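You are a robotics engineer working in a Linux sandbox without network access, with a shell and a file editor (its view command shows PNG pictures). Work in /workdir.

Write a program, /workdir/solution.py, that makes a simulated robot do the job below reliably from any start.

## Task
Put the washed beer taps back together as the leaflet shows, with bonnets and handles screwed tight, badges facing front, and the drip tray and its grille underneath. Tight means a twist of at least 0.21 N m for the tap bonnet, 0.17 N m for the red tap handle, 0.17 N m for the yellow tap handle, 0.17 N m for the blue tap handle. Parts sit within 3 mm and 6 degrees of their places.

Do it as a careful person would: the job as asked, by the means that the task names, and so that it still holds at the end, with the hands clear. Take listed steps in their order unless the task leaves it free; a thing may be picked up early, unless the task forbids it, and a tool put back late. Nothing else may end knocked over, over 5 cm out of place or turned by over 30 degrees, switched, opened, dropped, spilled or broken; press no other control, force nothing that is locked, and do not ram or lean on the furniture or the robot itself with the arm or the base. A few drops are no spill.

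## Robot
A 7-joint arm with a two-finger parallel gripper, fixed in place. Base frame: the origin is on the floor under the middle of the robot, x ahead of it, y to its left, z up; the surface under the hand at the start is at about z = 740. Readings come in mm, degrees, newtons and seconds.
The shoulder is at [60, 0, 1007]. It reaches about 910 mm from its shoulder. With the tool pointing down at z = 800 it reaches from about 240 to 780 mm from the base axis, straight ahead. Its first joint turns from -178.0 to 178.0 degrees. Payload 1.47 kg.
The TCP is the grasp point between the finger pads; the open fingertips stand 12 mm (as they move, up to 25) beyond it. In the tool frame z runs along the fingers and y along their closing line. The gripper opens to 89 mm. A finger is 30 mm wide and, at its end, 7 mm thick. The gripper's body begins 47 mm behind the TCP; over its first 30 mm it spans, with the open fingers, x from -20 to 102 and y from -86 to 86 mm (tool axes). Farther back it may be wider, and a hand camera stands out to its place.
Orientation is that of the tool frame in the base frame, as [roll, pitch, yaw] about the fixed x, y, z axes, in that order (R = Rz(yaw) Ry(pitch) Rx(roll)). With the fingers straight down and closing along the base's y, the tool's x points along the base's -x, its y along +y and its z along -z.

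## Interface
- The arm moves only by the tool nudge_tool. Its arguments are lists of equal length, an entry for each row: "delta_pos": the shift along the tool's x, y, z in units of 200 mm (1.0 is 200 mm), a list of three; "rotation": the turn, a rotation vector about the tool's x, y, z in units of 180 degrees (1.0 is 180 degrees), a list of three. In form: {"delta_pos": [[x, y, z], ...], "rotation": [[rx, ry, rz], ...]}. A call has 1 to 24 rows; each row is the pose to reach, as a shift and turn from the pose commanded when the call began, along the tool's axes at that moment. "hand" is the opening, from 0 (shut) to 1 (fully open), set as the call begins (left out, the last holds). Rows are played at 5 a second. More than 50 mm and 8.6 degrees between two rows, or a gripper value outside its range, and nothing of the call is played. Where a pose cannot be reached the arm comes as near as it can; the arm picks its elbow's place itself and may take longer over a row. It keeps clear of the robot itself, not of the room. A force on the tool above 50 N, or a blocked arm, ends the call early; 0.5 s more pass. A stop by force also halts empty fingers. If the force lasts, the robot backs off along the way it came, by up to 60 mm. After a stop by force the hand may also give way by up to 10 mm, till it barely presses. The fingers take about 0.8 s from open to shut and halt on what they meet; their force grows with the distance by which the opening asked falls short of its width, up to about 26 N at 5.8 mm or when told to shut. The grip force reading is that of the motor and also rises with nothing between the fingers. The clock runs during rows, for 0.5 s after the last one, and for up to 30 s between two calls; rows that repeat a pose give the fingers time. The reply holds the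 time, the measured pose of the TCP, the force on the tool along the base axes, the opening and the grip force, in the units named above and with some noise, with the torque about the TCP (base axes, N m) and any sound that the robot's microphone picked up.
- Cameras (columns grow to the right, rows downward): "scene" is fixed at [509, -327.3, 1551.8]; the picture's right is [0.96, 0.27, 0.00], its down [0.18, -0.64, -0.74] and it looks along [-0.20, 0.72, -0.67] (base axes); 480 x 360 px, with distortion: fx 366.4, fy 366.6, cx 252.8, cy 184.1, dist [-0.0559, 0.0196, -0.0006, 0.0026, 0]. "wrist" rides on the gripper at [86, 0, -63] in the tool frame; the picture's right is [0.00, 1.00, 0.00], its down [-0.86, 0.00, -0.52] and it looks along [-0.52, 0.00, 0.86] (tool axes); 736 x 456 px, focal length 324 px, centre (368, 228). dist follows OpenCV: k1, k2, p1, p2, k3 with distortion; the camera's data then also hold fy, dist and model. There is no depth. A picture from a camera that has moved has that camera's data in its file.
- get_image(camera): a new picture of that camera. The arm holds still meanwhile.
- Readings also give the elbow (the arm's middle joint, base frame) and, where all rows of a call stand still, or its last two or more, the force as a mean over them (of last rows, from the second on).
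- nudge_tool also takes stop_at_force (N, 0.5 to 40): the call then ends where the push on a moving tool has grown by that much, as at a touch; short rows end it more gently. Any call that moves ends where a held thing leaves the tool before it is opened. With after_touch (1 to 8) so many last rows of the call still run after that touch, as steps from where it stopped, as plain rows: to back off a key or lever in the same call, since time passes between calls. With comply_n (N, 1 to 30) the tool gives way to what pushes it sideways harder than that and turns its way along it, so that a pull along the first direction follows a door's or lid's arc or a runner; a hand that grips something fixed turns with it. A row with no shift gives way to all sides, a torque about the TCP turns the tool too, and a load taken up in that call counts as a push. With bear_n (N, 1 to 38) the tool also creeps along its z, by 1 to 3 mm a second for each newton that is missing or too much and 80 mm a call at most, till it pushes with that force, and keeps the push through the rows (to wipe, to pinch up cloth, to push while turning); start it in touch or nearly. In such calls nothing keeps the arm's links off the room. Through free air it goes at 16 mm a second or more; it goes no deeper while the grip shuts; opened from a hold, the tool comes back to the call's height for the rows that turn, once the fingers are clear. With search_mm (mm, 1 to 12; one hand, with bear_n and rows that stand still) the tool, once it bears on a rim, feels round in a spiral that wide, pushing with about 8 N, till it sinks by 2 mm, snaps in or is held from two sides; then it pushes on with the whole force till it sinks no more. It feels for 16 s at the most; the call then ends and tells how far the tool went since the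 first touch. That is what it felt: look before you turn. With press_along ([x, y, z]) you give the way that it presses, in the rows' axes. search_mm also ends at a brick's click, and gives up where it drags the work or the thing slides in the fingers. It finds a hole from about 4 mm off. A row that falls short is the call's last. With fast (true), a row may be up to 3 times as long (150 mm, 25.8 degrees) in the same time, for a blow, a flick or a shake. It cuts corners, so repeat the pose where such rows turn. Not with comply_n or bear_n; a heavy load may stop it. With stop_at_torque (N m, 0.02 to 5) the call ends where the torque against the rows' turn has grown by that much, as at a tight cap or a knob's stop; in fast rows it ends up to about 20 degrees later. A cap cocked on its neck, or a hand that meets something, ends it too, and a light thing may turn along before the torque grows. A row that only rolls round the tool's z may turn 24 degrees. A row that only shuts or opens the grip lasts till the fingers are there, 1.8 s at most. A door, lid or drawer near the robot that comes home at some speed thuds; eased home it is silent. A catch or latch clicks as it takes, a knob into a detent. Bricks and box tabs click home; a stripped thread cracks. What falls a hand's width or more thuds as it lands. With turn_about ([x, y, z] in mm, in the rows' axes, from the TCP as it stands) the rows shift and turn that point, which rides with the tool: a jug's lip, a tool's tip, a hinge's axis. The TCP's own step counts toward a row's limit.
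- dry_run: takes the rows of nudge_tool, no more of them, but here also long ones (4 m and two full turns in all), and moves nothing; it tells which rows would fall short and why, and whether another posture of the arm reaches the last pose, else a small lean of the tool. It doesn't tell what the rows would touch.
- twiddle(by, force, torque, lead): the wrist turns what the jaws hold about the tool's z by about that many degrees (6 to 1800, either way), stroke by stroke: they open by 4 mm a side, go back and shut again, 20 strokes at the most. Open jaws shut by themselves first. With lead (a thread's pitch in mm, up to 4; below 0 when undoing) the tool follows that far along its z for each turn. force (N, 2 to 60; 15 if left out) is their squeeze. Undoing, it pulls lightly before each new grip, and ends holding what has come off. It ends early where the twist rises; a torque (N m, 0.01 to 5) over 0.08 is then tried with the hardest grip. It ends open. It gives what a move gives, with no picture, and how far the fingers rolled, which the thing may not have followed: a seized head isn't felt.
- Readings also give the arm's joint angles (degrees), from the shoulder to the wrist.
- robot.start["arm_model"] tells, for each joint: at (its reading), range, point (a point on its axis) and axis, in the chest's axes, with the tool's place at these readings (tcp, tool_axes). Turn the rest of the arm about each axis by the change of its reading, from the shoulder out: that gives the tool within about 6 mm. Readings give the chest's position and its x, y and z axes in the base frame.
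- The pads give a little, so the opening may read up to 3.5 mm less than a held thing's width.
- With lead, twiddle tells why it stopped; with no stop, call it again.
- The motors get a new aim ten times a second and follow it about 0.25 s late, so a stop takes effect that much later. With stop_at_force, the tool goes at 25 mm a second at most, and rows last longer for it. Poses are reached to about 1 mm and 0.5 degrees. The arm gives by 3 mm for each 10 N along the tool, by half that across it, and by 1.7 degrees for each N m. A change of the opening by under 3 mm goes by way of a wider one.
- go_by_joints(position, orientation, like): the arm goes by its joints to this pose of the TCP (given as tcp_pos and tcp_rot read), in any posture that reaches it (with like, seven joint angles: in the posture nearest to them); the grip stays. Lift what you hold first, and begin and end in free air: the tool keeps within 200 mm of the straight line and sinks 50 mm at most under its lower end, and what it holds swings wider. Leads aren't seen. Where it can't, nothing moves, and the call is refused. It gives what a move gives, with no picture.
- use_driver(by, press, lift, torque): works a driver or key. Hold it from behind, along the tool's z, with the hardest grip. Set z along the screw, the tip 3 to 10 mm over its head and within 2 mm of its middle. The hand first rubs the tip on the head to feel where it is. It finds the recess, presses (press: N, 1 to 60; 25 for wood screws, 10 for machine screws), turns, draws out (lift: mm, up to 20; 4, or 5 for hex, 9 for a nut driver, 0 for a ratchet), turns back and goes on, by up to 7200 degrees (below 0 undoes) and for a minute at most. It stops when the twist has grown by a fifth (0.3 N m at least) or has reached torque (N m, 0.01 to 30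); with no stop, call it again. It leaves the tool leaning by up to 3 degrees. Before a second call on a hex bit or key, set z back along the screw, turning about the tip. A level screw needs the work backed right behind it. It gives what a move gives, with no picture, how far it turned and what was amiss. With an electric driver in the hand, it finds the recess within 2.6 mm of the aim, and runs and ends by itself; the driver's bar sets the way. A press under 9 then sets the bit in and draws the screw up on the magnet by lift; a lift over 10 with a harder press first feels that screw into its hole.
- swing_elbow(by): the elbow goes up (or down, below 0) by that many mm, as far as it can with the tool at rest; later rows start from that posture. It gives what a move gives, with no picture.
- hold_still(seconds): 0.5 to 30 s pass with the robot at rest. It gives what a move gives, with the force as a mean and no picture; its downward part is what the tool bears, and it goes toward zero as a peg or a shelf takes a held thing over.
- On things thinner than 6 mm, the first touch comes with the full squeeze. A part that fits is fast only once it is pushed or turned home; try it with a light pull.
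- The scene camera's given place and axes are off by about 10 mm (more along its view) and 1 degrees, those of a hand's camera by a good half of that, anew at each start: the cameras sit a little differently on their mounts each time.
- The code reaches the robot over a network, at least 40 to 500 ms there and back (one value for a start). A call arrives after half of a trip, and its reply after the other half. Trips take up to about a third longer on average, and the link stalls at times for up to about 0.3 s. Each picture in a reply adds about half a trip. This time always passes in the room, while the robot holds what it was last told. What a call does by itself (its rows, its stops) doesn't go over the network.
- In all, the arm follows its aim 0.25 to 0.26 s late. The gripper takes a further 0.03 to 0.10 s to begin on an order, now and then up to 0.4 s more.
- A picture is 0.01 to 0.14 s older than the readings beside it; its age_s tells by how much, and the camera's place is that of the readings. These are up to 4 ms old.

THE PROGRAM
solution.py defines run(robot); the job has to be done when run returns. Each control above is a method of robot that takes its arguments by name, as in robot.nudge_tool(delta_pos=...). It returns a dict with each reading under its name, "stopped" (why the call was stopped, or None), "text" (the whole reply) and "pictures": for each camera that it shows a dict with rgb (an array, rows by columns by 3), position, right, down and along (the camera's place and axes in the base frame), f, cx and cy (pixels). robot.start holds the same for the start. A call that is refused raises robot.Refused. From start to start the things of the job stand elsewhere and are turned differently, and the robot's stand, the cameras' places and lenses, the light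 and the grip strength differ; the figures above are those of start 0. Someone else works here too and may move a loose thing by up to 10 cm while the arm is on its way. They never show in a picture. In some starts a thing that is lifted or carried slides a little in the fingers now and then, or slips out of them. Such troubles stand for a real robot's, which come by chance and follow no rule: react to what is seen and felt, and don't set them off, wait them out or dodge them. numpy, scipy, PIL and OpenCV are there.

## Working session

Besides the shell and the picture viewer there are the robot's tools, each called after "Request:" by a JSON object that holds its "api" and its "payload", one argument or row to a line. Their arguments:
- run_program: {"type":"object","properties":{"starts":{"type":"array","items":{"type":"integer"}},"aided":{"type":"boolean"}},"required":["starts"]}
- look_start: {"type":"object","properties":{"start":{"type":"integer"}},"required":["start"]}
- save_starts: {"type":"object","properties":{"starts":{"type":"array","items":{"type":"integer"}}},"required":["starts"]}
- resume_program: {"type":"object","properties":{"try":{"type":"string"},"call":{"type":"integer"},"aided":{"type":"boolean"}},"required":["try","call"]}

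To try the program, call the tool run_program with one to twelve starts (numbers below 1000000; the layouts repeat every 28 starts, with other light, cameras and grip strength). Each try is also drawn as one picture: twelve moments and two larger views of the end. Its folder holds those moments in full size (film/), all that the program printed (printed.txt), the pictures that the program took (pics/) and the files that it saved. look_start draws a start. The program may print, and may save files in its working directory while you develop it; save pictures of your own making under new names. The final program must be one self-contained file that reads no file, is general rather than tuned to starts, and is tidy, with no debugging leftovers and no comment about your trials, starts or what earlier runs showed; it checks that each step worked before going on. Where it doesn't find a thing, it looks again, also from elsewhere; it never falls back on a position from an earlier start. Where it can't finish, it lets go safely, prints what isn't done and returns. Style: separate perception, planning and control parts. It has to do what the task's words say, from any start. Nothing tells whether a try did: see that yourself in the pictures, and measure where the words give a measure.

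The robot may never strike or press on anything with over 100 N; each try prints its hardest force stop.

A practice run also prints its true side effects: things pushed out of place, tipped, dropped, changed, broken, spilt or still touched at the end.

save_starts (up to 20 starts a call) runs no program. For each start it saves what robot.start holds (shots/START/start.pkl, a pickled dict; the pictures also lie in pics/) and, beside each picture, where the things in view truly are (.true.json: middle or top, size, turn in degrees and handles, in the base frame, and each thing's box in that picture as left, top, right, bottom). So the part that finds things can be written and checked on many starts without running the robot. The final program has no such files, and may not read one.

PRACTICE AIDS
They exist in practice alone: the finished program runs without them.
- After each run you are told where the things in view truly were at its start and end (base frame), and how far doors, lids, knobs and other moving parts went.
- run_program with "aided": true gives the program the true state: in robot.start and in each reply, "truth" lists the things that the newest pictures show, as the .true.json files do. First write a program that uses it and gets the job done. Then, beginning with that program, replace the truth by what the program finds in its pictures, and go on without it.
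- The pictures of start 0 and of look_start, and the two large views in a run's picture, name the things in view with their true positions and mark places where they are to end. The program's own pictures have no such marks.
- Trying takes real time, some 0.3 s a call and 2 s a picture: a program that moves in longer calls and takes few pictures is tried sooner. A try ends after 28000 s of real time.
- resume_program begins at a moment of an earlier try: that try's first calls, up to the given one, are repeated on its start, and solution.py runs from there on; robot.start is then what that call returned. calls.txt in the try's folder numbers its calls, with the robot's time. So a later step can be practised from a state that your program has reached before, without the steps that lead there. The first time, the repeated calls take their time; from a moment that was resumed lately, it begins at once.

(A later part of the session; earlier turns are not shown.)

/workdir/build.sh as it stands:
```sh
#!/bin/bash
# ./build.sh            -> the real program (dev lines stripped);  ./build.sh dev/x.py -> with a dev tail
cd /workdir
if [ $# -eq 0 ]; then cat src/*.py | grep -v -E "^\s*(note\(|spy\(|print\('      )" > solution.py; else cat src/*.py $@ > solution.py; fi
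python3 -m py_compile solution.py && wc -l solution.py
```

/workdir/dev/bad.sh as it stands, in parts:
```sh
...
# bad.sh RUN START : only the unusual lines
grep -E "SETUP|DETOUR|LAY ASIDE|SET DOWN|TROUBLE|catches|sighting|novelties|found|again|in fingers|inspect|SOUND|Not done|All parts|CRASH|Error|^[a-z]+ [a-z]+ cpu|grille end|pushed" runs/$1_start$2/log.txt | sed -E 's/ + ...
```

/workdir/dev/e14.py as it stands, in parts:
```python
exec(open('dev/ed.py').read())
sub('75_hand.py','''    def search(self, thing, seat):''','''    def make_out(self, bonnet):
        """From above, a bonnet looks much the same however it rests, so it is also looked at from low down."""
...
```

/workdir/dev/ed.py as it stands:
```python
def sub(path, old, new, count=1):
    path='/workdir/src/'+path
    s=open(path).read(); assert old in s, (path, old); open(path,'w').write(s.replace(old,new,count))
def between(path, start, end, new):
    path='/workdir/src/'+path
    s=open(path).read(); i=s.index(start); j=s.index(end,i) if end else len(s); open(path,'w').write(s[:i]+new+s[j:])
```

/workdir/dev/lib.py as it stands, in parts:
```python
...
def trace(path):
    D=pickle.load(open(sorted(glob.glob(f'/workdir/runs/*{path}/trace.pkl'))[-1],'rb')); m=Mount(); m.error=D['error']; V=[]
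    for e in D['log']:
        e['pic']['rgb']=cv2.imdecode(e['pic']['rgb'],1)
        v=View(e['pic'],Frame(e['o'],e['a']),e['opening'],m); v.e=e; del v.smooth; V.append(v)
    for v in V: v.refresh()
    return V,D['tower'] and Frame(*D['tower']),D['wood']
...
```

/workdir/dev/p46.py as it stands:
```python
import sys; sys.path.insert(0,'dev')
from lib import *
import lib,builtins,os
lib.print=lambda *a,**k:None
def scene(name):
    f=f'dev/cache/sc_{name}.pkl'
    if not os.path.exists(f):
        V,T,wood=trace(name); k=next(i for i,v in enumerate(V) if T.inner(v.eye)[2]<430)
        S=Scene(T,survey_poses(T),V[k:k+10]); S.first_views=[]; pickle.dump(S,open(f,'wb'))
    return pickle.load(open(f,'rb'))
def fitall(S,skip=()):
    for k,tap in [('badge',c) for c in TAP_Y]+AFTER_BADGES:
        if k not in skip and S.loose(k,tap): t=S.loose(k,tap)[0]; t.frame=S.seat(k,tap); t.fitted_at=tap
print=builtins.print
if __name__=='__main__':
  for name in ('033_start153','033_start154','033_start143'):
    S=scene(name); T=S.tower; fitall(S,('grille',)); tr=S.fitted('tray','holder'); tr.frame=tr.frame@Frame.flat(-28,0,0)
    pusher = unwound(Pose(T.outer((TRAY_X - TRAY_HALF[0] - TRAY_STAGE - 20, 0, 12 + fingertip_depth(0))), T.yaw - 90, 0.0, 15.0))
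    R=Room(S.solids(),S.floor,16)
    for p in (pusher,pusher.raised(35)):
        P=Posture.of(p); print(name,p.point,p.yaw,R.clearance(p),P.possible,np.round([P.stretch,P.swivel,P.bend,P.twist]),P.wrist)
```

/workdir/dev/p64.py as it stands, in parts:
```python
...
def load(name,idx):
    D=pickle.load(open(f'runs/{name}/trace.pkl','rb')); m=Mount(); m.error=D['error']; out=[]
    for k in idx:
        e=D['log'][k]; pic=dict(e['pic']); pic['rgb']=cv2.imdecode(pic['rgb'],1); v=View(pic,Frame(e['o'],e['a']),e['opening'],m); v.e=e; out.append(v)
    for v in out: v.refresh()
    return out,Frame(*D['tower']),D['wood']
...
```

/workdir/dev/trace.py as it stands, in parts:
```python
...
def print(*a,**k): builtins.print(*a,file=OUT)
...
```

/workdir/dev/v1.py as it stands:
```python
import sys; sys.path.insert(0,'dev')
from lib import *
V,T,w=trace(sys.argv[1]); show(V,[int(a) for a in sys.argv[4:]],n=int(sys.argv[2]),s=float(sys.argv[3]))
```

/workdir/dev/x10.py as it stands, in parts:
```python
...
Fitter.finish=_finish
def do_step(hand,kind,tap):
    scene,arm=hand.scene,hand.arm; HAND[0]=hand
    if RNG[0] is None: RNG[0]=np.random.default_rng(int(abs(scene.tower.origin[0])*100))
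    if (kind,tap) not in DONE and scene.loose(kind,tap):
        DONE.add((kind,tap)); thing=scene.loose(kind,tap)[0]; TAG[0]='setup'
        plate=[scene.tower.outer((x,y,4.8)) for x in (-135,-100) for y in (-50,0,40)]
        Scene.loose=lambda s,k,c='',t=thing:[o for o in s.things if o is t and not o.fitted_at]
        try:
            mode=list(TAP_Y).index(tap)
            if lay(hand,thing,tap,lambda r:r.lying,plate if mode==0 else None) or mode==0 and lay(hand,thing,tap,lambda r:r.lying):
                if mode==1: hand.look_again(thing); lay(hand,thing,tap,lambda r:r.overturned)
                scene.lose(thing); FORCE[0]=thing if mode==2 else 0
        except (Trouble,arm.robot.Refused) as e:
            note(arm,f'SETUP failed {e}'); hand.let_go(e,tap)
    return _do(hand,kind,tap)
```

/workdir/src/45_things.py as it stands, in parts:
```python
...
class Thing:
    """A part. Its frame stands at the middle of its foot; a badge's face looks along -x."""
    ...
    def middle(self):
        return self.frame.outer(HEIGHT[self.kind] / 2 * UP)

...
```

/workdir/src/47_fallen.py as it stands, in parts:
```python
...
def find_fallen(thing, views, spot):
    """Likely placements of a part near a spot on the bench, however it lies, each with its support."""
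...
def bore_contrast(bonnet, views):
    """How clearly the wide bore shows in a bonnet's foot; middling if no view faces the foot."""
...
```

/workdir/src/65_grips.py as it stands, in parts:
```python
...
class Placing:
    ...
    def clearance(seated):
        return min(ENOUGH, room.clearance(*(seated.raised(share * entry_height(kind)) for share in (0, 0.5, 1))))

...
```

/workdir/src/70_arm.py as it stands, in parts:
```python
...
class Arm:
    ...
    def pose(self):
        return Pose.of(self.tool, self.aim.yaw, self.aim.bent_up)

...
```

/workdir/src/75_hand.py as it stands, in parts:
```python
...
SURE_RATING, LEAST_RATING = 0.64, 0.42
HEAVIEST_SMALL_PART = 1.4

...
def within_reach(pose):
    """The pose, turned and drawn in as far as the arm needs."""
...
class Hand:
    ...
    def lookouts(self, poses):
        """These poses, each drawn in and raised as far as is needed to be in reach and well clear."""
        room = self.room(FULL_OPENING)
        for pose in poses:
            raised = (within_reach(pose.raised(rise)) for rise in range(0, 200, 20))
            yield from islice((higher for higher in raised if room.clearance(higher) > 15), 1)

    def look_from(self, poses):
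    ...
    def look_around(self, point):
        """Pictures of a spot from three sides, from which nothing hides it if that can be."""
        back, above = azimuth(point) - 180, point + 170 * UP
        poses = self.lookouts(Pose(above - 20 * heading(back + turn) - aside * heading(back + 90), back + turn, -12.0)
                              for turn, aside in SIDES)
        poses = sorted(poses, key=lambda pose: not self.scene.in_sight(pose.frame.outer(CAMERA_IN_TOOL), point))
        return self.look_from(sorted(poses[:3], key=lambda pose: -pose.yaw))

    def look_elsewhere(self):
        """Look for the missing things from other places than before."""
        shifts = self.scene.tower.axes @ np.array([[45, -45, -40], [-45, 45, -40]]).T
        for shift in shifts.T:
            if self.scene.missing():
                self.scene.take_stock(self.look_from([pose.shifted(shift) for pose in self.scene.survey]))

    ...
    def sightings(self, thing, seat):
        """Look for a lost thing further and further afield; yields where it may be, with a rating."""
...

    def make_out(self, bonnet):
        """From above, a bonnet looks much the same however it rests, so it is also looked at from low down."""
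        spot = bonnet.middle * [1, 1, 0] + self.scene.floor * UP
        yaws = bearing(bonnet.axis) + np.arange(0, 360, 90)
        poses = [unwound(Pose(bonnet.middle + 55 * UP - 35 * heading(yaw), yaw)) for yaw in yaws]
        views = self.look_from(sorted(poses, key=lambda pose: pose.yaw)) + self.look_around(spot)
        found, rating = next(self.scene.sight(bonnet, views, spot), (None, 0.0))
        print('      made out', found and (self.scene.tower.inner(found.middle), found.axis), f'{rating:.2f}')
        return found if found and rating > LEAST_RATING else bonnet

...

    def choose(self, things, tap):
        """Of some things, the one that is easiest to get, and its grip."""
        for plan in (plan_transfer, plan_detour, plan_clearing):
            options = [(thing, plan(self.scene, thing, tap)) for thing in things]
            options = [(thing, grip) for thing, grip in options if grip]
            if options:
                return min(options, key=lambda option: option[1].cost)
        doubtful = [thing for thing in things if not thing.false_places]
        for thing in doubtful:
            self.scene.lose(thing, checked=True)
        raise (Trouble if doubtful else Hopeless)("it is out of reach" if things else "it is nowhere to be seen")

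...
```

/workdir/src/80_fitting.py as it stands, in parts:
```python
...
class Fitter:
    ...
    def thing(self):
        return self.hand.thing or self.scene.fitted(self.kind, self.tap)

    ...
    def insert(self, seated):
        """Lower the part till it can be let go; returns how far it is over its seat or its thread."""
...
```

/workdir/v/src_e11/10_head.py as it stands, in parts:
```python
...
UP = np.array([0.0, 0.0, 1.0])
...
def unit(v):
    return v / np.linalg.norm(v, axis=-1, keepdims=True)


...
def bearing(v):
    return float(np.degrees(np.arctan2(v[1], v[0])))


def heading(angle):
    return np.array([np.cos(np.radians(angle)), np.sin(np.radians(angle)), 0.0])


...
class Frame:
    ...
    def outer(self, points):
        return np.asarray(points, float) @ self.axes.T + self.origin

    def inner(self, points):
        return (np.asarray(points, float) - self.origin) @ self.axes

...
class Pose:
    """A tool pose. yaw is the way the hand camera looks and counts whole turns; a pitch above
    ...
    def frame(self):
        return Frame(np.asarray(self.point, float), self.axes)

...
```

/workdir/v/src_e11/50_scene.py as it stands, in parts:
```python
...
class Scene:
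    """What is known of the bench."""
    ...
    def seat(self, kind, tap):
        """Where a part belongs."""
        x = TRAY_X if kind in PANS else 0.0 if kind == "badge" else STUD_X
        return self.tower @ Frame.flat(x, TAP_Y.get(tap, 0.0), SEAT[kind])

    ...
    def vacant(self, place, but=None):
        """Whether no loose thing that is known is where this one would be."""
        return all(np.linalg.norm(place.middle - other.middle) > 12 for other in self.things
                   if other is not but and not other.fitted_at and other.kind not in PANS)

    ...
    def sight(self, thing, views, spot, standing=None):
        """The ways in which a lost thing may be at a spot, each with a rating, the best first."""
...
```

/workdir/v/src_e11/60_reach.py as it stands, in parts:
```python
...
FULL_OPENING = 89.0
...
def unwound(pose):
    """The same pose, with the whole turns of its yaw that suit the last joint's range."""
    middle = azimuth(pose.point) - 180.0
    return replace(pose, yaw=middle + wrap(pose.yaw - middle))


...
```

```bash
cd /workdir; for s in 159 160 176 147; do echo == $s; grep -v -E "miss|novelties|lets go|found|Setback|\+ [0-9]+ pitch|^tower" runs/038_start$s/log.txt | sed -E 's/ F \[.*//; s/array//g; s/ q \[.*//' | cut -c1-130; done
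```

```text
== 159
SETUP impossible bonnet
bonnet blue cpu 17
      hover [0.2 0.9 0. ] [0. 0. 0.] 0.77
   [13] 72s holds [-157.1 -286.9   15. ] axis [0. 0. 1.] yaw -135 pitch 0
   [14] 81s rests at 0.5 off [-0.   0.3] turn 0
   PLACED
      spy []
bonnet yellow cpu 18
      sighting (([-181.6,   31.8,   13. ]), ([-0.8, -0.6,  0. ]), True) 0.22
   [28] 153s TROUBLE it is nowhere to be seen at [-113.5 -185.3  330.8]
      spy []
bonnet red cpu 23
      sighting (([-183. ,   33.5,   17.5]), ([-0.7, -0.7,  0. ]), True) 0.25
   [42] 217s TROUBLE it is nowhere to be seen at [-112.  -186.8  328.6]
      spy []
bonnet yellow cpu 29
      sighting (([-181.7,   36. ,   12. ]), ([-0.7, -0.7,  0. ]), True) 0.24
   [56] 282s TROUBLE it is nowhere to be seen at [-113.3 -185.6  331.1]
      spy []
bonnet red cpu 35
      sighting (([-182.8,   32.4,   16.3]), ([-0.7, -0.7,  0. ]), True) 0.27
   [70] 346s TROUBLE it is nowhere to be seen at [-113.3 -187.   330. ]
      spy []
Not done: the bonnet (yellow), because it is nowhere to be seen.
Not done: the bonnet (red), because it is nowhere to be seen.
   [71] 360s END
== 160
      hover [-0.2  0.1  0. ] [0. 0. 0.] 0.81
   [13] 92s SETUP bonnet at [-265.  300.   15.] axis [-1.   0.1  0. ] pitch -62/28 up False h 0.8
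      sighting (([-265.6,  300.4,   14.8]), ([-1. ,  0.1,  0. ]), True) 0.76
      made out (([-265.6,  300.4,   15.1]), ([-1. ,  0.1,  0. ])) 0.65
bonnet blue cpu 25
      hover [-0.9  0.1  0. ] [ 0.   0.  -0.9] 0.72
   [24] 154s LAY ASIDE
   [24] 167s TROUBLE it had to be taken into the open first at [-268.1  298.3  170.2]
      spy []
      sighting (([-260.2,  302.7,   14.7]), ([-1. ,  0.1,  0. ]), True) 0.75
      made out (([-260.2,  302.7,   15.2]), ([-1. ,  0.1,  0. ])) 0.67
bonnet blue cpu 34
      hover [0.3 0.1 0. ] [ 0.   0.  -0.6] 0.80
   [36] 231s holds [-260.1  302.6   15.2] axis [-1.   0.1  0. ] yaw -53 pitch 28
   [37] 245s rests at 0.4 off [-0.3 -0.4] turn 0
   PLACED
      spy []
bonnet yellow cpu 35
      sighting (([-207.6,   16.2,   11.9]), ([-0.8, -0.7,  0. ]), True) 0.28
   [51] 307s TROUBLE it is nowhere to be seen at [-166.  -183.3  329.7]
      spy []
bonnet red cpu 41
      sighting (([-205.2,    8.9,   27.1]), ([-0.8, -0.6,  0. ]), True) 0.25
   [65] 368s TROUBLE it is nowhere to be seen at [-165.  -182.5  329.5]
      spy []
bonnet yellow cpu 47
      sighting (([-205.4,   21.7,   24.9]), ([0.7, 0.7, 0. ]), True) 0.25
   [79] 427s TROUBLE it is nowhere to be seen at [-166.5 -182.8  329.8]
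      spy []
bonnet red cpu 53
      sighting (([-201. ,   26.2,   31. ]), ([-0.9, -0.5,  0. ]), True) 0.21
   [93] 487s TROUBLE it is nowhere to be seen at [-165.5 -184.4  328.7]
      spy []
Not done: the bonnet (yellow), because it is nowhere to be seen.
Not done: the bonnet (red), because it is nowhere to be seen.
   [94] 500s END
== 176
      hover [ 0.4 -0.2  0. ] [ 0.  0. -0.] 0.90
   [13] 89s SETUP bonnet at [-265. -180.   15.] axis [-0.9  0.4  0. ] pitch -62/28 up False h -1.7
      sighting (([-265.2, -181.9,   14.1]), ([ 0.9, -0.4,  0. ]), True) 0.85
      made out (([-265.1, -182.1,   14.6]), ([-0.9,  0.4,  0. ])) 0.71
bonnet blue cpu 23
      hover [0.  0.1 0. ] [0.  0.  0.6] 0.79
   [24] 153s LAY ASIDE
   [24] 169s TROUBLE it had to be taken into the open first at [-265.6 -179.4  170.4]
      spy []
      sighting (([-270.2, -180.1,   15.1]), ([-0.6,  0.8,  0. ]), True) 0.85
      made out (([-270. , -179.9,   15.1]), ([-0.6,  0.8,  0. ])) 0.70
bonnet blue cpu 33
      hover [0. 0. 0.] [ 0.  -0.  -0.1] 0.72
   [36] 236s holds [-270.  -179.9   15.1] axis [-0.6  0.8  0. ] yaw -100 pitch 28
      in fingers (np.float64(-2.0), np.float64(-6.000000000000001)) 0.39 0.51
   [37] 245s catches at 25.0 off [-0.   0.7] turn 0
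   [37] 251s rests at 1.0 off [-0.7 -1.4] turn 0
   PLACED
      spy []
bonnet yellow cpu 34
      sighting (([-202. ,   41.8,   23.7]), ([-0.6, -0.8,  0. ]), True) 0.35
   [51] 318s TROUBLE it is nowhere to be seen at [-120.  -191.7  328. ]
      spy []
bonnet red cpu 40
      sighting (([-247.4,   21.4,   13.9]), ([-0.6,  0.8,  0. ]), True) 0.34
   [65] 380s TROUBLE it is nowhere to be seen at [-120.7 -191.6  327.5]
      spy []
bonnet yellow cpu 45
      sighting (([-199.3,   35.6,   29.7]), ([-0.5, -0.9,  0. ]), True) 0.32
   [79] 443s TROUBLE it is nowhere to be seen at [-120.  -189.9  327.5]
      spy []
bonnet red cpu 51
      sighting (([-201.7,   40.4,   23.1]), ([-0.6, -0.8,  0. ]), True) 0.34
   [93] 507s TROUBLE it is nowhere to be seen at [-120.6 -191.8  327.5]
      spy []
Not done: the bonnet (yellow), because it is nowhere to be seen.
Not done: the bonnet (red), because it is nowhere to be seen.
   [94] 520s END
== 147
      hover [-0.  -0.7  0. ] [0. 0. 0.] 0.85
   [14] 92s SETUP failed it slipped out of the fingers
      sighting (([-157.6, -300.8,   15.5]), ([ 0.9,  0.5, -0. ]), True) 0.46
      sighting (([-159.2, -307. ,   15. ]), ([-0.8, -0.5,  0. ]), True) 0.73
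      made out (([-159.2, -307.1,   15.7]), ([-0.8, -0.5,  0. ])) 0.68
bonnet blue cpu 34
      hover [0.1 0.  0. ] [-0.   0.   0.5] 0.79
   [38] 243s holds [-159.1 -307.    15.7] axis [-0.8 -0.5  0. ] yaw -283 pitch 28
   [39] 261s rests at 0.6 off [-0.  -0.3] turn 0
   PLACED
      spy []
bonnet yellow cpu 34
      sighting (([-229.2,   23.3,   21.5]), ([ 0.8, -0.6,  0. ]), True) 0.38
   [53] 329s TROUBLE it is nowhere to be seen at [-110.7 -194.4  330. ]
      spy []
bonnet red cpu 40
      sighting (([-228.6,   26.6,   32.2]), ([ 0.8, -0.6,  0. ]), True) 0.43
      made out (([-228.8,   21.3,   13.2]), ([-0.7,  0.7, -0. ])) 0.28
   [74] 437s TROUBLE it is nowhere to be seen at [-217.9   10.2  169.5]
      spy []
bonnet yellow cpu 50
      sighting (([-229.4,   23.3,   21.5]), ([ 0.8, -0.6,  0. ]), False) 0.36
   [88] 501s TROUBLE it is nowhere to be seen at [-111.5 -195.9  331.2]
      spy []
bonnet red cpu 55
      sighting (([-229.2,   23.4,   22.2]), ([ 0.8, -0.6,  0. ]), False) 0.37
   [102] 567s TROUBLE it is nowhere to be seen at [-111.4 -194.4  332. ]
      spy []
Not done: the bonnet (yellow), because it is nowhere to be seen.
Not done: the bonnet (red), because it is nowhere to be seen.
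   [103] 582s END
```

```bash
cd /workdir; cat > dev/e15.py <<'E'
exec(open('dev/ed.py').read())
between('75_hand.py','    def make_out','    def choose','''    def make_out(self, bonnet, rating):
        """A sighting made anew from low down: from above, a bonnet looks much the same however it rests."""
        spot = bonnet.middle * [1, 1, 0] + self.scene.floor * UP
        yaws = bearing(bonnet.axis) + np.arange(0, 360, 90)
        poses = [unwound(Pose(bonnet.middle + 55 * UP - 35 * heading(yaw), yaw)) for yaw in yaws]
        views = self.look_from(sorted(poses, key=lambda pose: pose.yaw)) + self.look_around(spot)
        found, low_rating = next(self.scene.sight(bonnet, views, spot), (None, rating))
        print('      made out', found and (self.scene.tower.inner(found.middle), found.axis), f'{low_rating:.2f}')
        return found or bonnet, (rating + low_rating) / 2 + 0.04

    def search(self, thing, seat):
        """Take the first sure sighting of a lost thing, or else the best; False if none will do."""
        best, top = None, LEAST_RATING
        for found, rating in self.sightings(thing, seat):
            print('      sighting', found and (self.scene.tower.inner(found.middle), found.axis, self.scene.vacant(found)), f'{rating:.2f}')
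            if found and rating > top and self.scene.vacant(found):
                if found.kind == "bonnet" and found.middle[2] < seat.origin[2]:
                    found, rating = self.make_out(found, rating)
                rating -= 0.15 * sum(np.linalg.norm(found.middle - place) < 10 for place in thing.false_places)
                best, top = (found, rating) if rating > top else (best, top)
                if top >= SURE_RATING:
                    break
        if best:
            thing.frame, thing.confirmed = best.frame, np.linalg.norm(best.middle - thing.middle) < 3.0
            self.scene.things.append(thing)
        return bool(best)

''')
s=open('dev/x10.py').read()
s=s.replace("def do_step(hand,kind,tap):\n","_loose=Scene.loose\ndef do_step(hand,kind,tap):\n    Scene.loose=_loose\n")
open('dev/x10.py','w').write(s)
E
python3 dev/e15.py; ./build.sh dev/trace.py dev/x8.py dev/x10.py
cat > dev/lg.sh <<'E'
#!/bin/bash
r=$1; shift
for s in $@; do echo == $s; grep -v -E "miss|novelties|lets go|found|Setback|\+ -?[0-9]+ pitch|^tower|spy|hover| cpu " runs/${r}_start$s/log.txt | sed -E 's/ F \[.*//; s/array//g; s/ q \[.*//; s/np.float64//g; s/  +/ /g; s/ pitch -62\/28 up False//' | cut -c1-120; done
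E
chmod +x dev/lg.sh
```

```text
2923 solution.py
```

Request:
{"api": "run_program", "payload": {
  "starts": [160,176,165,143],
  "aided": true
}}

```text
start 160: the program ran to its end; ended at 483 s after 224 calls; force stops 0; side effects: none; picture: runs/039_start160/film.png
truly, at the start (base frame, mm): ball washer middle [696.0, 305.0, 745.0], turned -47.0 degrees; seal ring middle [586.0, 137.0, 744.0], turned 49.0 degrees; brass collar middle [649.0, 146.0, 746.0], turned 132.0 degrees; red badge middle [311.0, 717.0, 785.0], turned -47.0 degrees; ball washer middle [673.0, 188.0, 745.0], turned 7.0 degrees; seal ring middle [556.0, 375.0, 744.0], turned -59.0 degrees; brass collar middle [503.0, 187.0, 746.0], turned -36.0 degrees; yellow badge middle [369.0, 772.0, 785.0], turned -47.0 degrees; ball washer middle [582.0, 348.0, 745.0], turned -143.0 degrees; seal ring middle [557.0, 210.0, 744.0], turned -136.0 degrees; brass collar middle [614.0, 188.0, 746.0], turned 38.0 degrees; blue badge middle [252.0, 663.0, 785.0], turned -47.0 degrees; drip tray middle [383.0, 382.0, 752.0], turned -48.0 degrees; drip grille middle [750.0, 369.0, 751.0], turned -43.0 degrees; tap bonnet middle [604.0, 396.0, 755.0], turned 154.0 degrees; red tap handle middle [295.0, 554.0, 796.0], turned 128.0 degrees
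truly, at the end (base frame, mm): ball washer middle [696.0, 305.0, 745.0], turned -47.0 degrees; seal ring middle [586.0, 137.0, 744.0], turned 49.0 degrees; brass collar middle [649.0, 146.0, 746.0], turned 132.0 degrees; red badge middle [311.0, 717.0, 785.0], turned -47.0 degrees; ball washer middle [673.0, 188.0, 745.0], turned 7.0 degrees; seal ring middle [556.0, 375.0, 744.0], turned -59.0 degrees; brass collar middle [503.0, 187.0, 746.0], turned -36.0 degrees; yellow badge middle [369.0, 772.0, 785.0], turned -47.0 degrees; ball washer middle [582.0, 348.0, 745.0], turned -143.0 degrees; seal ring middle [557.0, 210.0, 744.0], turned -136.0 degrees; brass collar middle [614.0, 188.0, 746.0], turned 38.0 degrees; blue badge middle [252.0, 663.0, 785.0], turned -47.0 degrees; drip tray middle [383.0, 382.0, 752.0], turned -48.0 degrees; drip grille middle [750.0, 369.0, 751.0], turned -43.0 degrees; tap bonnet middle [486.0, 508.0, 961.0], turned 107.0 degrees; red tap handle middle [295.0, 554.0, 796.0], turned 128.0 degrees

start 176: the program ran to its end; ended at 739 s after 333 calls; force stops 0; side effects: none; picture: runs/039_start176/film.png
truly, at the start (base frame, mm): ball washer middle [669.0, 205.0, 745.0], turned 62.0 degrees; seal ring middle [432.0, 329.0, 744.0], turned 47.0 degrees; brass collar middle [517.0, 232.0, 746.0], turned -129.0 degrees; red badge middle [136.0, 638.0, 785.0], turned -33.0 degrees; ball washer middle [384.0, 332.0, 745.0], turned 37.0 degrees; seal ring middle [634.0, 266.0, 744.0], turned -31.0 degrees; brass collar middle [476.0, 177.0, 746.0], turned -77.0 degrees; yellow badge middle [180.0, 705.0, 785.0], turned -33.0 degrees; ball washer middle [547.0, 258.0, 745.0], turned -147.0 degrees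; seal ring middle [602.0, 108.0, 744.0], turned 132.0 degrees; brass collar middle [594.0, 218.0, 746.0], turned 36.0 degrees; blue badge middle [92.0, 571.0, 785.0], turned -33.0 degrees; drip tray middle [269.0, 431.0, 752.0], turned -36.0 degrees; drip grille middle [700.0, 365.0, 751.0], turned -49.0 degrees; tap bonnet middle [513.0, 374.0, 755.0], turned 107.0 degrees; red tap handle middle [335.0, 680.0, 796.0], turned 126.0 degrees
truly, at the end (base frame, mm): ball washer middle [669.0, 205.0, 745.0], turned 62.0 degrees; seal ring middle [432.0, 329.0, 744.0], turned 47.0 degrees; brass collar middle [517.0, 232.0, 746.0], turned -129.0 degrees; red badge middle [136.0, 638.0, 785.0], turned -33.0 degrees; ball washer middle [384.0, 332.0, 745.0], turned 37.0 degrees; seal ring middle [634.0, 266.0, 744.0], turned -31.0 degrees; brass collar middle [476.0, 177.0, 746.0], turned -77.0 degrees; yellow badge middle [180.0, 705.0, 785.0], turned -33.0 degrees; ball washer middle [547.0, 258.0, 745.0], turned -147.0 degrees; seal ring middle [602.0, 108.0, 744.0], turned 132.0 degrees; brass collar middle [594.0, 218.0, 746.0], turned 36.0 degrees; drip tray middle [269.0, 431.0, 752.0], turned -36.0 degrees; drip grille middle [700.0, 365.0, 751.0], turned -49.0 degrees; tap bonnet middle [416.0, 508.0, 961.0], turned 72.0 degrees; red tap handle middle [335.0, 680.0, 796.0], turned 126.0 degrees; tap bonnet middle [362.0, 561.0, 960.0], turned 48.0 degrees

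start 165: the program ran to its end; ended at 952 s after 437 calls; force stops 0; side effects: none; picture: runs/039_start165/film.png
truly, at the start (base frame, mm): ball washer middle [478.0, 310.0, 745.0], turned -147.0 degrees; seal ring middle [336.0, 297.0, 744.0], turned 143.0 degrees; brass collar middle [416.0, 181.0, 746.0], turned -17.0 degrees; red badge middle [82.0, 629.0, 785.0], turned -47.0 degrees; ball washer middle [334.0, 240.0, 745.0], turned 147.0 degrees; seal ring middle [370.0, 164.0, 744.0], turned -174.0 degrees; brass collar middle [506.0, 564.0, 746.0], turned -18.0 degrees; yellow badge middle [141.0, 683.0, 785.0], turned -47.0 degrees; ball washer middle [626.0, 262.0, 745.0], turned 131.0 degrees; seal ring middle [417.0, 333.0, 744.0], turned 70.0 degrees; brass collar middle [534.0, 239.0, 746.0], turned -132.0 degrees; blue badge middle [24.0, 574.0, 785.0], turned -47.0 degrees; drip tray middle [226.0, 383.0, 752.0], turned -45.0 degrees; drip grille middle [609.0, 398.0, 751.0], turned -48.0 degrees; tap bonnet middle [451.0, 390.0, 755.0], turned 150.0 degrees; red tap handle middle [175.0, 597.0, 796.0], turned 134.0 degrees
truly, at the end (base frame, mm): ball washer middle [478.0, 310.0, 745.0], turned -147.0 degrees; seal ring middle [336.0, 297.0, 744.0], turned 143.0 degrees; brass collar middle [416.0, 181.0, 746.0], turned -17.0 degrees; red badge middle [82.0, 629.0, 785.0], turned -47.0 degrees; ball washer middle [334.0, 240.0, 745.0], turned 147.0 degrees; seal ring middle [370.0, 164.0, 744.0], turned -174.0 degrees; brass collar middle [506.0, 564.0, 746.0], turned -18.0 degrees; yellow badge middle [141.0, 683.0, 785.0], turned -47.0 degrees; ball washer middle [626.0, 262.0, 745.0], turned 131.0 degrees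; seal ring middle [417.0, 333.0, 744.0], turned 70.0 degrees; brass collar middle [534.0, 239.0, 746.0], turned -132.0 degrees; blue badge middle [24.0, 574.0, 785.0], turned -47.0 degrees; drip tray middle [226.0, 383.0, 752.0], turned -45.0 degrees; drip grille middle [609.0, 398.0, 751.0], turned -48.0 degrees; tap bonnet middle [291.0, 561.0, 960.0], turned 1.0 degrees; red tap handle middle [175.0, 597.0, 796.0], turned 134.0 degrees

start 143: the program ran to its end; ended at 834 s after 432 calls; force stops 0; side effects: none; picture: runs/039_start143/film.png
truly, at the start (base frame, mm): ball washer middle [542.0, -84.0, 745.0], turned -173.0 degrees; seal ring middle [474.0, -53.0, 744.0], turned 55.0 degrees; brass collar middle [404.0, -179.0, 746.0], turned -22.0 degrees; red badge middle [556.0, 417.0, 785.0], turned -84.0 degrees; ball washer middle [503.0, -139.0, 745.0], turned 13.0 degrees; seal ring middle [589.0, -307.0, 744.0], turned -68.0 degrees; brass collar middle [511.0, 241.0, 746.0], turned 2.0 degrees; yellow badge middle [636.0, 426.0, 785.0], turned -84.0 degrees; ball washer middle [607.0, -55.0, 745.0], turned -107.0 degrees; seal ring middle [558.0, -233.0, 744.0], turned 132.0 degrees; brass collar middle [425.0, -107.0, 746.0], turned 114.0 degrees; blue badge middle [477.0, 408.0, 785.0], turned -84.0 degrees; drip tray middle [485.0, 98.0, 752.0], turned -103.0 degrees; drip grille middle [752.0, -153.0, 751.0], turned -90.0 degrees; tap bonnet middle [669.0, -30.0, 755.0], turned 92.0 degrees; red tap handle middle [564.0, 319.0, 796.0], turned 92.0 degrees
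truly, at the end (base frame, mm): ball washer middle [542.0, -84.0, 745.0], turned -173.0 degrees; seal ring middle [474.0, -53.0, 744.0], turned 55.0 degrees; brass collar middle [404.0, -179.0, 746.0], turned -22.0 degrees; ball washer middle [503.0, -139.0, 745.0], turned 13.0 degrees; seal ring middle [589.0, -307.0, 744.0], turned -68.0 degrees; brass collar middle [511.0, 241.0, 746.0], turned 2.0 degrees; yellow badge middle [636.0, 426.0, 785.0], turned -84.0 degrees; ball washer middle [607.0, -55.0, 745.0], turned -107.0 degrees; seal ring middle [558.0, -233.0, 744.0], turned 132.0 degrees; brass collar middle [425.0, -107.0, 746.0], turned 114.0 degrees; blue badge middle [477.0, 408.0, 785.0], turned -84.0 degrees; drip tray middle [485.0, 98.0, 752.0], turned -103.0 degrees; drip grille middle [752.0, -153.0, 751.0], turned -90.0 degrees; tap bonnet middle [653.0, 115.0, 961.0], turned 144.0 degrees; red tap handle middle [564.0, 319.0, 796.0], turned 92.0 degrees; tap bonnet middle [653.0, 191.0, 960.0], turned -9.0 degrees
```

```bash
cd /workdir; dev/lg.sh 039 160 176 165 143
```

```text
== 160
 [13] 85s SETUP bonnet at [-265. 300. 15.] axis [-1. -0.1 0. ] h -0.3
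 sighting (([-263.3, 300.4, 14.8]), ([-1. , -0.1, 0. ]), True) 0.79
 made out (([-263.5, 300.3, 15.3]), ([-1. , -0.1, 0. ])) 0.66
 [24] 146s LAY ASIDE
 [24] 155s TROUBLE it slipped out of the fingers at [-265.2 299.1 54.9]
 sighting (([-253.7, 297.2, 14. ]), ([-1. , -0.1, 0. ]), True) 0.78
 made out (([-253.8, 297.3, 14.9]), ([-1. , -0.1, 0. ])) 0.68
 [36] 227s holds [-253.8 297.2 14.9] axis [-1. -0.1 0. ] yaw -38 pitch 28
 [37] 241s rests at 0.6 off [0.1 0.1] turn 0
 PLACED
 [39] 274s SETUP bonnet at [-250. -180. 15.] axis [-0.9 0.5 0. ] h 1.1
 again [-1.2 2.3 0. ] 0.84
SETUP impossible bonnet
 sighting (([-249.1, -177.7, 14.4]), ([ 0.9, -0.5, 0. ]), True) 0.86
 made out (([-249. , -177.6, 15.1]), ([-0.9, 0.5, 0. ])) 0.69
 [53] 353s holds [-248.9 -177.9 15.1] axis [-0.9 0.5 0. ] yaw -73 pitch 28
 in hand off [-1. -0. 0.3] tilt 0
 [54] 372s rests at 0.6 off [0.1 0. ] turn 0
 PLACED
 [56] 396s SETUP failed it slipped out of the fingers
 sighting (([-166.3, -206.3, 14.7]), ([0., 0., 1.]), True) 0.86
 made out (([-166.5, -206.3, 14.1]), ([0., 0., 1.])) 0.69
 [67] 458s holds [-166.7 -206.3 14.1] axis [0. 0. 1.] yaw -145 pitch -8
 [68] 468s rests at -0.7 off [-0.2 0.1] turn 0
 PLACED
All parts are in place, and the bonnets and handles are tight.
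 [69] 483s END
== 176
 [13] 86s SETUP bonnet at [-265. -345. 15.] axis [-0.9 0.5 0. ] h -1.9
 sighting (([-264.8, -347.8, 13.7]), ([ 0.9, -0.5, 0. ]), True) 0.88
 made out (([-264.5, -347.7, 14.8]), ([-0.9, 0.5, 0. ])) 0.70
 [24] 163s LAY ASIDE
 [24] 178s TROUBLE it had to be taken into the open first at [-265.6 -179.4 170.4]
 sighting (([-271.3, -179.3, 14.8]), ([-0.6, 0.8, 0. ]), True) 0.81
 made out (([-270.9, -179. , 15. ]), ([-0.6, 0.8, 0. ])) 0.64
 [36] 241s holds [-271.1 -179.3 15. ] axis [-0.6 0.8 0. ] yaw -100 pitch 28
 in fingers ((11.0), (5.999999999999998)) 0.38 0.50
 [37] 252s rests at -0.3 off [-0.3 -1. ] turn 0
 PLACED
 [39] 295s SETUP bonnet at [-265. -345. 14.9] axis [-0.3 -1. 0. ] h -1.4
 again [-2.5 2.5 0. ] 0.56
 [43] 345s SETUP bonnet at [-265. -345. 15.] axis [ 0. 0. -1.] h 6.5
 sighting (([-262.3, -344.5, 14. ]), ([ 0., -0., -1.]), True) 0.95
 made out (([-262.2, -344.4, 14.6]), ([ 0., -0., -1.])) 0.80
 DETOUR bonnet [ 0. -0. -1.] True (-62, False, 12) 0s
 [54] 430s holds [-262.3 -344.5 14.6] axis [ 0. -0. -1.] yaw -135 pitch -62
 in hand off [-1.3 -0.6 1.6] tilt 90
 [55] 445s SET DOWN [-265. -180. 15.] axis [-0.4 -0.9 0. ]
 sighting (([-266.3, -183.3, 13.2]), ([0.4, 0.9, 0. ]), True) 0.70
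 made out (([-265.8, -183.4, 15. ]), ([-0.4, -0.9, 0. ])) 0.68
 [66] 514s holds [-265.7 -183.4 15. ] axis [-0.4 -0.9 0. ] yaw -161 pitch -45
 in hand off [-2.3 -0.1 1.2] tilt 0
 [67] 527s catches at 21.6 off [-0.9 0.9] turn 0
 [67] 530s catches at 21.7 off [-0.8 1. ] turn 0
 [67] 533s catches at 23.0 off [-0.2 0.7] turn 0
 [67] 537s catches at 24.2 off [ 2.3 -0.4] turn 0
 [67] 540s catches at 22.6 off [-0.5 1.7] turn 0
 [67] 546s rests at -2.1 off [-1.9 1. ] turn 0
 PLACED
 [69] 589s SETUP bonnet at [-135. -0. 19.8] axis [-1. -0.2 0. ] h -1.0
 sighting (([-129.3, 0.3, 18.3]), ([-1. , -0.2, 0. ]), True) 0.93
 made out (([-129.3, 0.4, 19.2]), ([-1. , -0.2, 0. ])) 0.89
 [78] 667s holds [-128.9 0.3 19.2] axis [-1. -0.2 0. ] yaw -33 pitch 28
 in fingers ((12.0), (0.0)) 0.24 0.49
 [79] 686s catches at 23.3 off [-0.7 0.7] turn 0
 [79] 689s catches at 23.9 off [-0.6 0.3] turn 0
 [79] 692s catches at 24.2 off [-0.1 1.1] turn 0
 [79] 695s catches at 25.0 off [ 1.9 -0.6] turn 0
 [79] 698s catches at 24.3 off [-0.2 1.5] turn 0
 [79] 702s catches at 22.9 off [-1.3 1.3] turn 0
 [79] 705s catches at 23.6 off [-1. -1.] turn 0
 [79] 708s catches at 24.6 off [3.1 0.6] turn 0
 [79] 711s catches at 24.2 off [2.1 4.9] turn 0
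 [79] 715s catches at 23.2 off [-1. 1.6] turn 0
 [79] 720s rests at -2.3 off [-3.3 0.5] turn 0
 PLACED
All parts are in place, and the bonnets and handles are tight.
 [80] 739s END
== 165
 [13] 87s SETUP bonnet at [-190. -240. 15.] axis [-0.1 1. 0. ] h 0.4
 sighting (([-189.1, -239.8, 14.9]), ([-0.1, 1. , 0. ]), True) 0.81
 made out None 0.17
 sighting None 0.42
 [37] 209s TROUBLE the fingers shut to 0.0 mm on it at [-183.3 -244.2 31. ]
 sighting None 0.21
 sighting (([-202.8, -295. , 14.9]), ([-0.6, 0.8, 0. ]), True) 0.76
 made out (([-202.8, -294.7, 15.2]), ([-0.6, 0.8, 0. ])) 0.58
 [62] 343s TROUBLE it does not come free at [-203. -293.8 26.6]
 [64] 361s LAY ASIDE
 [64] 375s TROUBLE it had to be taken into the open first at [-220.3 -374.5 170.2]
 sighting (([-202.1, -385.9, 15. ]), ([-0.3, 1. , 0. ]), True) 0.73
 made out (([-202.2, -386.1, 14.8]), ([-0.3, 1. , 0. ])) 0.71
 [75] 455s holds [-202.5 -386.5 14.8] axis [-0.3 1. 0. ] yaw -118 pitch 28
 [76] 465s rests at 0.9 off [0. 0.5] turn 0
 PLACED
 [78] 505s SETUP bonnet at [-190. -240. 14.9] axis [ 0.6 -0.8 0. ] h 0.8
 again [-0.1 -2. 0. ] 0.75
SETUP impossible bonnet
 sighting (([-191.6, -241.2, 14.2]), ([ 0.6, -0.8, 0. ]), True) 0.80
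 made out (([-191.5, -241.1, 14.9]), ([ 0.6, -0.8, 0. ])) 0.68
 [92] 587s holds [-191.4 -241.1 14.9] axis [ 0.6 -0.8 0. ] yaw -100 pitch -30
 in fingers ((0.0), (-6.000000000000001)) 0.49 0.63
 [93] 600s rests at 0.4 off [-0.1 -0. ] turn 0
 PLACED
 [95] 638s SETUP bonnet at [-135. 0. 19.5] axis [-1. -0. 0.] h 1.9
 sighting (([-133.3, 3.4, 18.6]), ([1. , 0.1, 0. ]), True) 0.84
 made out (([-133. , 3.5, 19.9]), ([ 1. , 0.1, -0. ])) 0.81
 DETOUR bonnet [ 1. 0.1 -0. ] False (-55, False, 11) 0s
 [104] 709s holds [-133. 3.4 19.9] axis [ 1. 0. -0.] yaw -222 pitch -55
 in hand off [ 0.5 -0.7 -0.9] tilt 90
 [105] 727s SET DOWN [-220. -375. 15.] axis [1. 0.3 0. ]
 sighting (([-219.5, -372. , 14.7]), ([-1. , -0.3, 0. ]), True) 0.63
 made out (([-219.4, -372.1, 15.1]), ([-1. , -0.3, -0. ])) 0.53
 sighting (([-219.4, -372.1, 14.3]), ([1. , 0.3, 0. ]), True) 0.67
 made out (([-219.1, -372.2, 15.3]), ([-1. , -0.3, -0. ])) 0.60
 DETOUR bonnet [-1. -0.3 -0. ] False (-62, True, 5) 0s
 [136] 920s holds [-219.2 -372.4 15.3] axis [-1. -0.3 -0. ] yaw -208 pitch -62
 in hand off [-0.4 0.2 -0.2] tilt 0
 [137] 941s rests at 0.1 off [0.2 0.1] turn 0
 PLACED
All parts are in place, and the bonnets and handles are tight.
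 [138] 952s END
== 143
 [12] 78s SETUP bonnet at [-265. -375. 14.8] axis [0.9 0.5 0. ] h 2.0
 sighting (([-264.8, -374.4, 14. ]), ([0.9, 0.4, 0. ]), True) 0.81
 made out (([-264.6, -374.4, 14.3]), ([0.9, 0.4, 0. ])) 0.68
 [23] 150s LAY ASIDE
 [23] 166s TROUBLE it had to be taken into the open first at [-264.6 -376. 169.9]
 sighting (([-274.7, -365.5, 15.1]), ([ 0.9, -0.5, -0. ]), True) 0.48
 made out (([-279.2, -363. , 14.8]), ([-0.5, -0.8, 0. ])) 0.66
 sighting (([-279. , -363.1, 14.4]), ([-0.6, -0.8, 0. ]), True) 0.72
 made out (([-279.1, -362.8, 15.2]), ([-0.6, -0.8, 0. ])) 0.67
 [55] 327s holds [-279. -362.8 15.2] axis [-0.6 -0.8 0. ] yaw -304 pitch 28
 [56] 342s rests at 0.6 off [0.1 0.6] turn 0
 PLACED
 [58] 373s SETUP bonnet at [-130. -270. 15.] axis [1. 0.2 0. ] h 0.7
 again [ 2.5 -3.6 0. ] 0.67
 [62] 419s SETUP bonnet at [-130. -270. 15.] axis [ 0. 0. -1.] h 9.0
 sighting (([-129.8, -271.6, 14.1]), ([-0., -0., -1.]), True) 0.90
 made out (([-129.7, -271.7, 14.7]), ([ 0., -0., -1.])) 0.77
 DETOUR bonnet [ 0. -0. -1.] True (-62, False, 12) 0s
 [73] 480s holds [-129.6 -271.6 14.7] axis [ 0. -0. -1.] yaw -140 pitch -62
 in hand off [ 0. -0.3 0.3] tilt 90
 [74] 493s SET DOWN [-265. -375. 15.] axis [-1. 0.1 0. ]
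 sighting (([-264.9, -377.8, 13.8]), ([-1., 0., 0.]), True) 0.68
 made out (([-264.6, -377.6, 14.9]), ([-1., 0., 0.])) 0.65
 [85] 563s holds [-264.1 -377.6 14.9] axis [-1. 0. 0.] yaw -362 pitch 36
 in hand off [ 0.4 -0.1 -0.3] tilt 0
 [86] 576s rests at 0.7 off [0. 0.2] turn 0
 PLACED
 [88] 619s SETUP bonnet at [-135. -50. 19.8] axis [-0.4 -0.9 -0. ] h 1.3
 sighting (([-134.7, -50.9, 18.8]), ([0.4, 0.9, 0. ]), True) 0.77
 made out (([-134.7, -51. , 19.4]), ([0.4, 0.9, 0. ])) 0.76
 DETOUR bonnet [0.4 0.9 0. ] False (-62, False, 11) 0s
 [97] 698s holds [-134.7 -50.6 19.4] axis [0.4 0.9 0. ] yaw -113 pitch -62
 [98] 717s SET DOWN [-265. -375. 15.] axis [ 1. -0.1 0. ]
 sighting (([-265.5, -374.8, 13.2]), ([-1. , 0.1, 0. ]), True) 0.67
 made out (([-265.1, -374.9, 14.5]), ([-1. , 0.1, 0. ])) 0.65
 [109] 799s holds [-265. -375.1 14.5] axis [-1. 0.1 0. ] yaw -184 pitch -45
 [110] 814s rests at 0.8 off [ 0.6 -0.1] turn 0
 SOUND 816s out of reach, approached as far as the arm can: row 6 (row 6: joint 1 at its end (1 is at the shoulder); sho
 SOUND 820s out of reach, approached as far as the arm can: row 2 (row 2: joint 1 at its end (1 is at the shoulder); sho
 [110] 820s TROUBLE a move ended 70 mm short at [-78.3 86. 233.6]
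 SOUND 821s out of reach, approached as far as the arm can: row 1 (row 1: joint 1 at its end (1 is at the shoulder); sho
 SOUND 822s out of reach, approached as far as the arm can: row 1 (row 1: joint 1 at its end (1 is at the shoulder); sho
 PLACED
All parts are in place, and the bonnets and handles are tight.
 [112] 834s END
```

```bash
cd /workdir; cat > dev/p68.py <<'E'
import sys; sys.path.insert(0,'dev')
from p64 import *
for name,p,idx in (('039_start165',(-133,3),range(95,104)),('039_start143',(-135,-50),range(88,97))):
    V,T,wood=load(name,idx)
    f=max(find_fallen(Thing('bonnet',T),V[2:-1],T.outer((*p,0))),key=lambda x:x[1])[0]; print(name,f.axis)
    for k,v in zip(idx,V): print('   ',k,'facing',round(unit(f.frame.inner(v.eye)-15*UP)[2],2),'dist',round(np.linalg.norm(v.eye-f.middle)),'foot',round(bore_contrast(f,[v]),1),'top',round(bore_contrast(f.reversed,[v]),1))
D=pickle.load(open('runs/039_start143/trace.pkl','rb'))
for c in D['calls']:
    if 735<c[1]<822: print(c[0],round(c[1]),np.round(c[10]).astype(int))
E
python3 dev/p68.py | awk 'NR<=20 || NR%2==0'; python3 dev/v1.py 039_start165 3 0.6 15 16 17 98 99 100
```

```text
039_start165 [-1.  -0.1  0. ]
    95 facing 0.15 dist 345 foot 15.0 top 15.0
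    96 facing -0.15 dist 288 foot 15.0 top 15.0
    97 facing -0.24 dist 347 foot 15.0 top 15.0
    98 facing -0.02 dist 287 foot 15.0 top 15.0
    99 facing 0.42 dist 270 foot 15.0 top 15.7
    100 facing 0.16 dist 347 foot 15.0 top 15.0
    101 facing -0.15 dist 288 foot 15.0 top 15.0
    102 facing -0.23 dist 347 foot 15.0 top 15.0
    103 facing 0.04 dist 149 foot 15.0 top 15.0
039_start143 [0.4 0.9 0. ]
    88 facing 0.27 dist 337 foot 15.0 top 15.0
    89 facing 0.15 dist 317 foot 15.0 top 15.0
    90 facing -0.16 dist 354 foot 15.0 top 15.0
    91 facing -0.38 dist 316 foot 19.2 top 15.0
    92 facing 0.02 dist 260 foot 15.0 top 15.0
    93 facing 0.27 dist 338 foot 15.0 top 15.0
    94 facing 0.15 dist 319 foot 15.0 top 15.0
    95 facing -0.17 dist 356 foot 15.0 top 15.0
    96 facing -0.08 dist 159 foot 15.0 top 15.0
play 739 [ 111   -6 -141  122  -19   51   84]
play 745 [ 103  -14 -139  133  -16   38  156]
play 747 [  97    2 -132  148    2   33  143]
raise_elbow 752 [ 119  -18 -154  122  -11   43   65]
play 758 [ 114   -9 -142  108   -6   66  -23]
play 764 [ 115  -16 -144  130  -15   38 -105]
play 768 [ 108   10 -145  137   23   50  -88]
play 770 [ 108   11 -145  137   23   51  -88]
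play 774 [  95   19 -128  142   24   40  -18]
play 778 [  92   -8 -122  123  -23   52   87]
raise_elbow 788 [-17 -68 -53 166 -21  38 -41]
raise_elbow 792 [  98  -25 -154  147  -60  -31    5]
play 797 [ 100  -34 -155  148  -45  -34  -13]
play 805 [118 -37 -86 110 -55  82 -69]
raise_elbow 809 [ 134  -14 -104  114  -67   43  -99]
play 814 [ 142  -22 -112  116  -82   43  -87]
play 818 [ 176  -69  -92   71 -106  125  -58]
play 820 [ 175  -68  -91   71 -106  125  -58]
play 822 [ 175  -67  -91   70 -105  125  -59]
```

View /workdir/v/a.png

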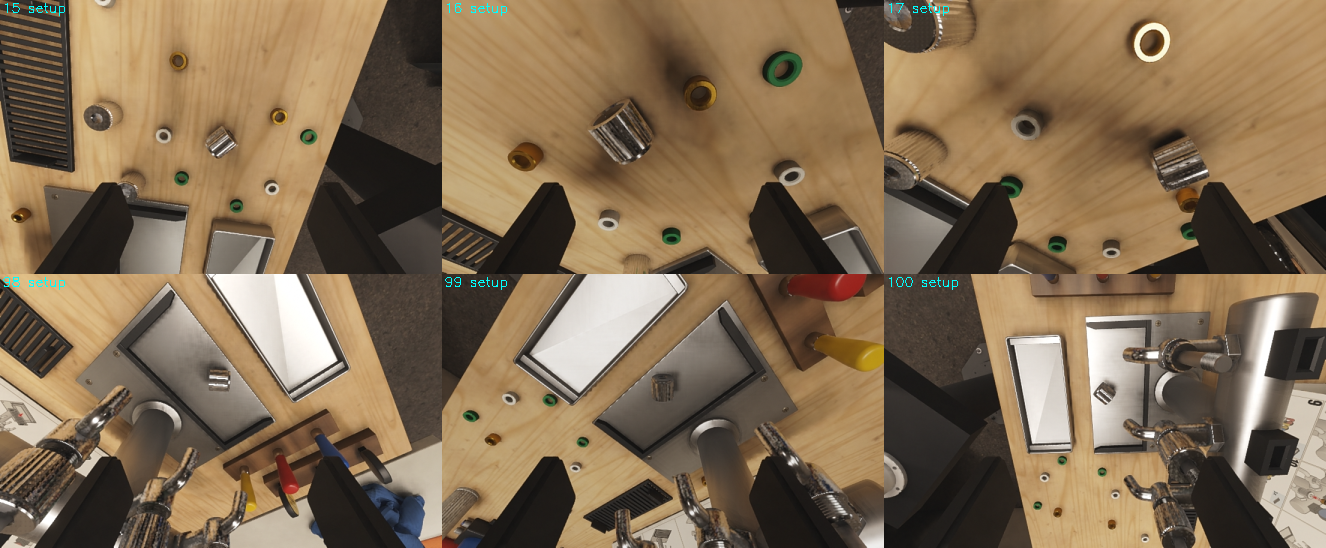

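```bash
cd /workdir; cat > dev/e16.py <<'E'
exec(open('dev/ed.py').read())
sub('75_hand.py','''        yaws = bearing(bonnet.axis) + np.arange(0, 360, 90)
        poses = [unwound(Pose(bonnet.middle + 55 * UP - 35 * heading(yaw), yaw)) for yaw in yaws]
        views = self.look_from(sorted(poses, key=lambda pose: pose.yaw)) + self.look_around(spot)
''','''        views = self.look_across(bonnet.middle, bearing(bonnet.axis) + np.arange(0, 360, 90)) + self.look_around(spot)
''')
sub('75_hand.py','''    def look_elsewhere(self):''','''    def look_across(self, point, yaws):
        """Pictures of a point from low down in these directions, each from as near as there is room."""
        room, poses = self.room(FULL_OPENING), []
        for yaw in yaws:
            row = (Pose(point + (55 + back / 3) * UP - (35 + back) * heading(yaw), yaw, back / 8) for back in (0, 65, 130))
            poses.append(max((within_reach(unwound(pose)) for pose in row), key=lambda pose: room.clearance(pose) > WELL_CLEAR))
        return self.look_from(sorted(poses, key=lambda pose: pose.yaw))

    def look_elsewhere(self):''')
sub('75_hand.py','room.clearance(higher) > 15','room.clearance(higher) > WELL_CLEAR')
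sub('75_hand.py','HEAVIEST_SMALL_PART = 1.4','WELL_CLEAR, HEAVIEST_SMALL_PART = 15.0, 1.4')
E
python3 dev/e16.py; ./build.sh dev/trace.py dev/x8.py
```

```text
2907 solution.py
```

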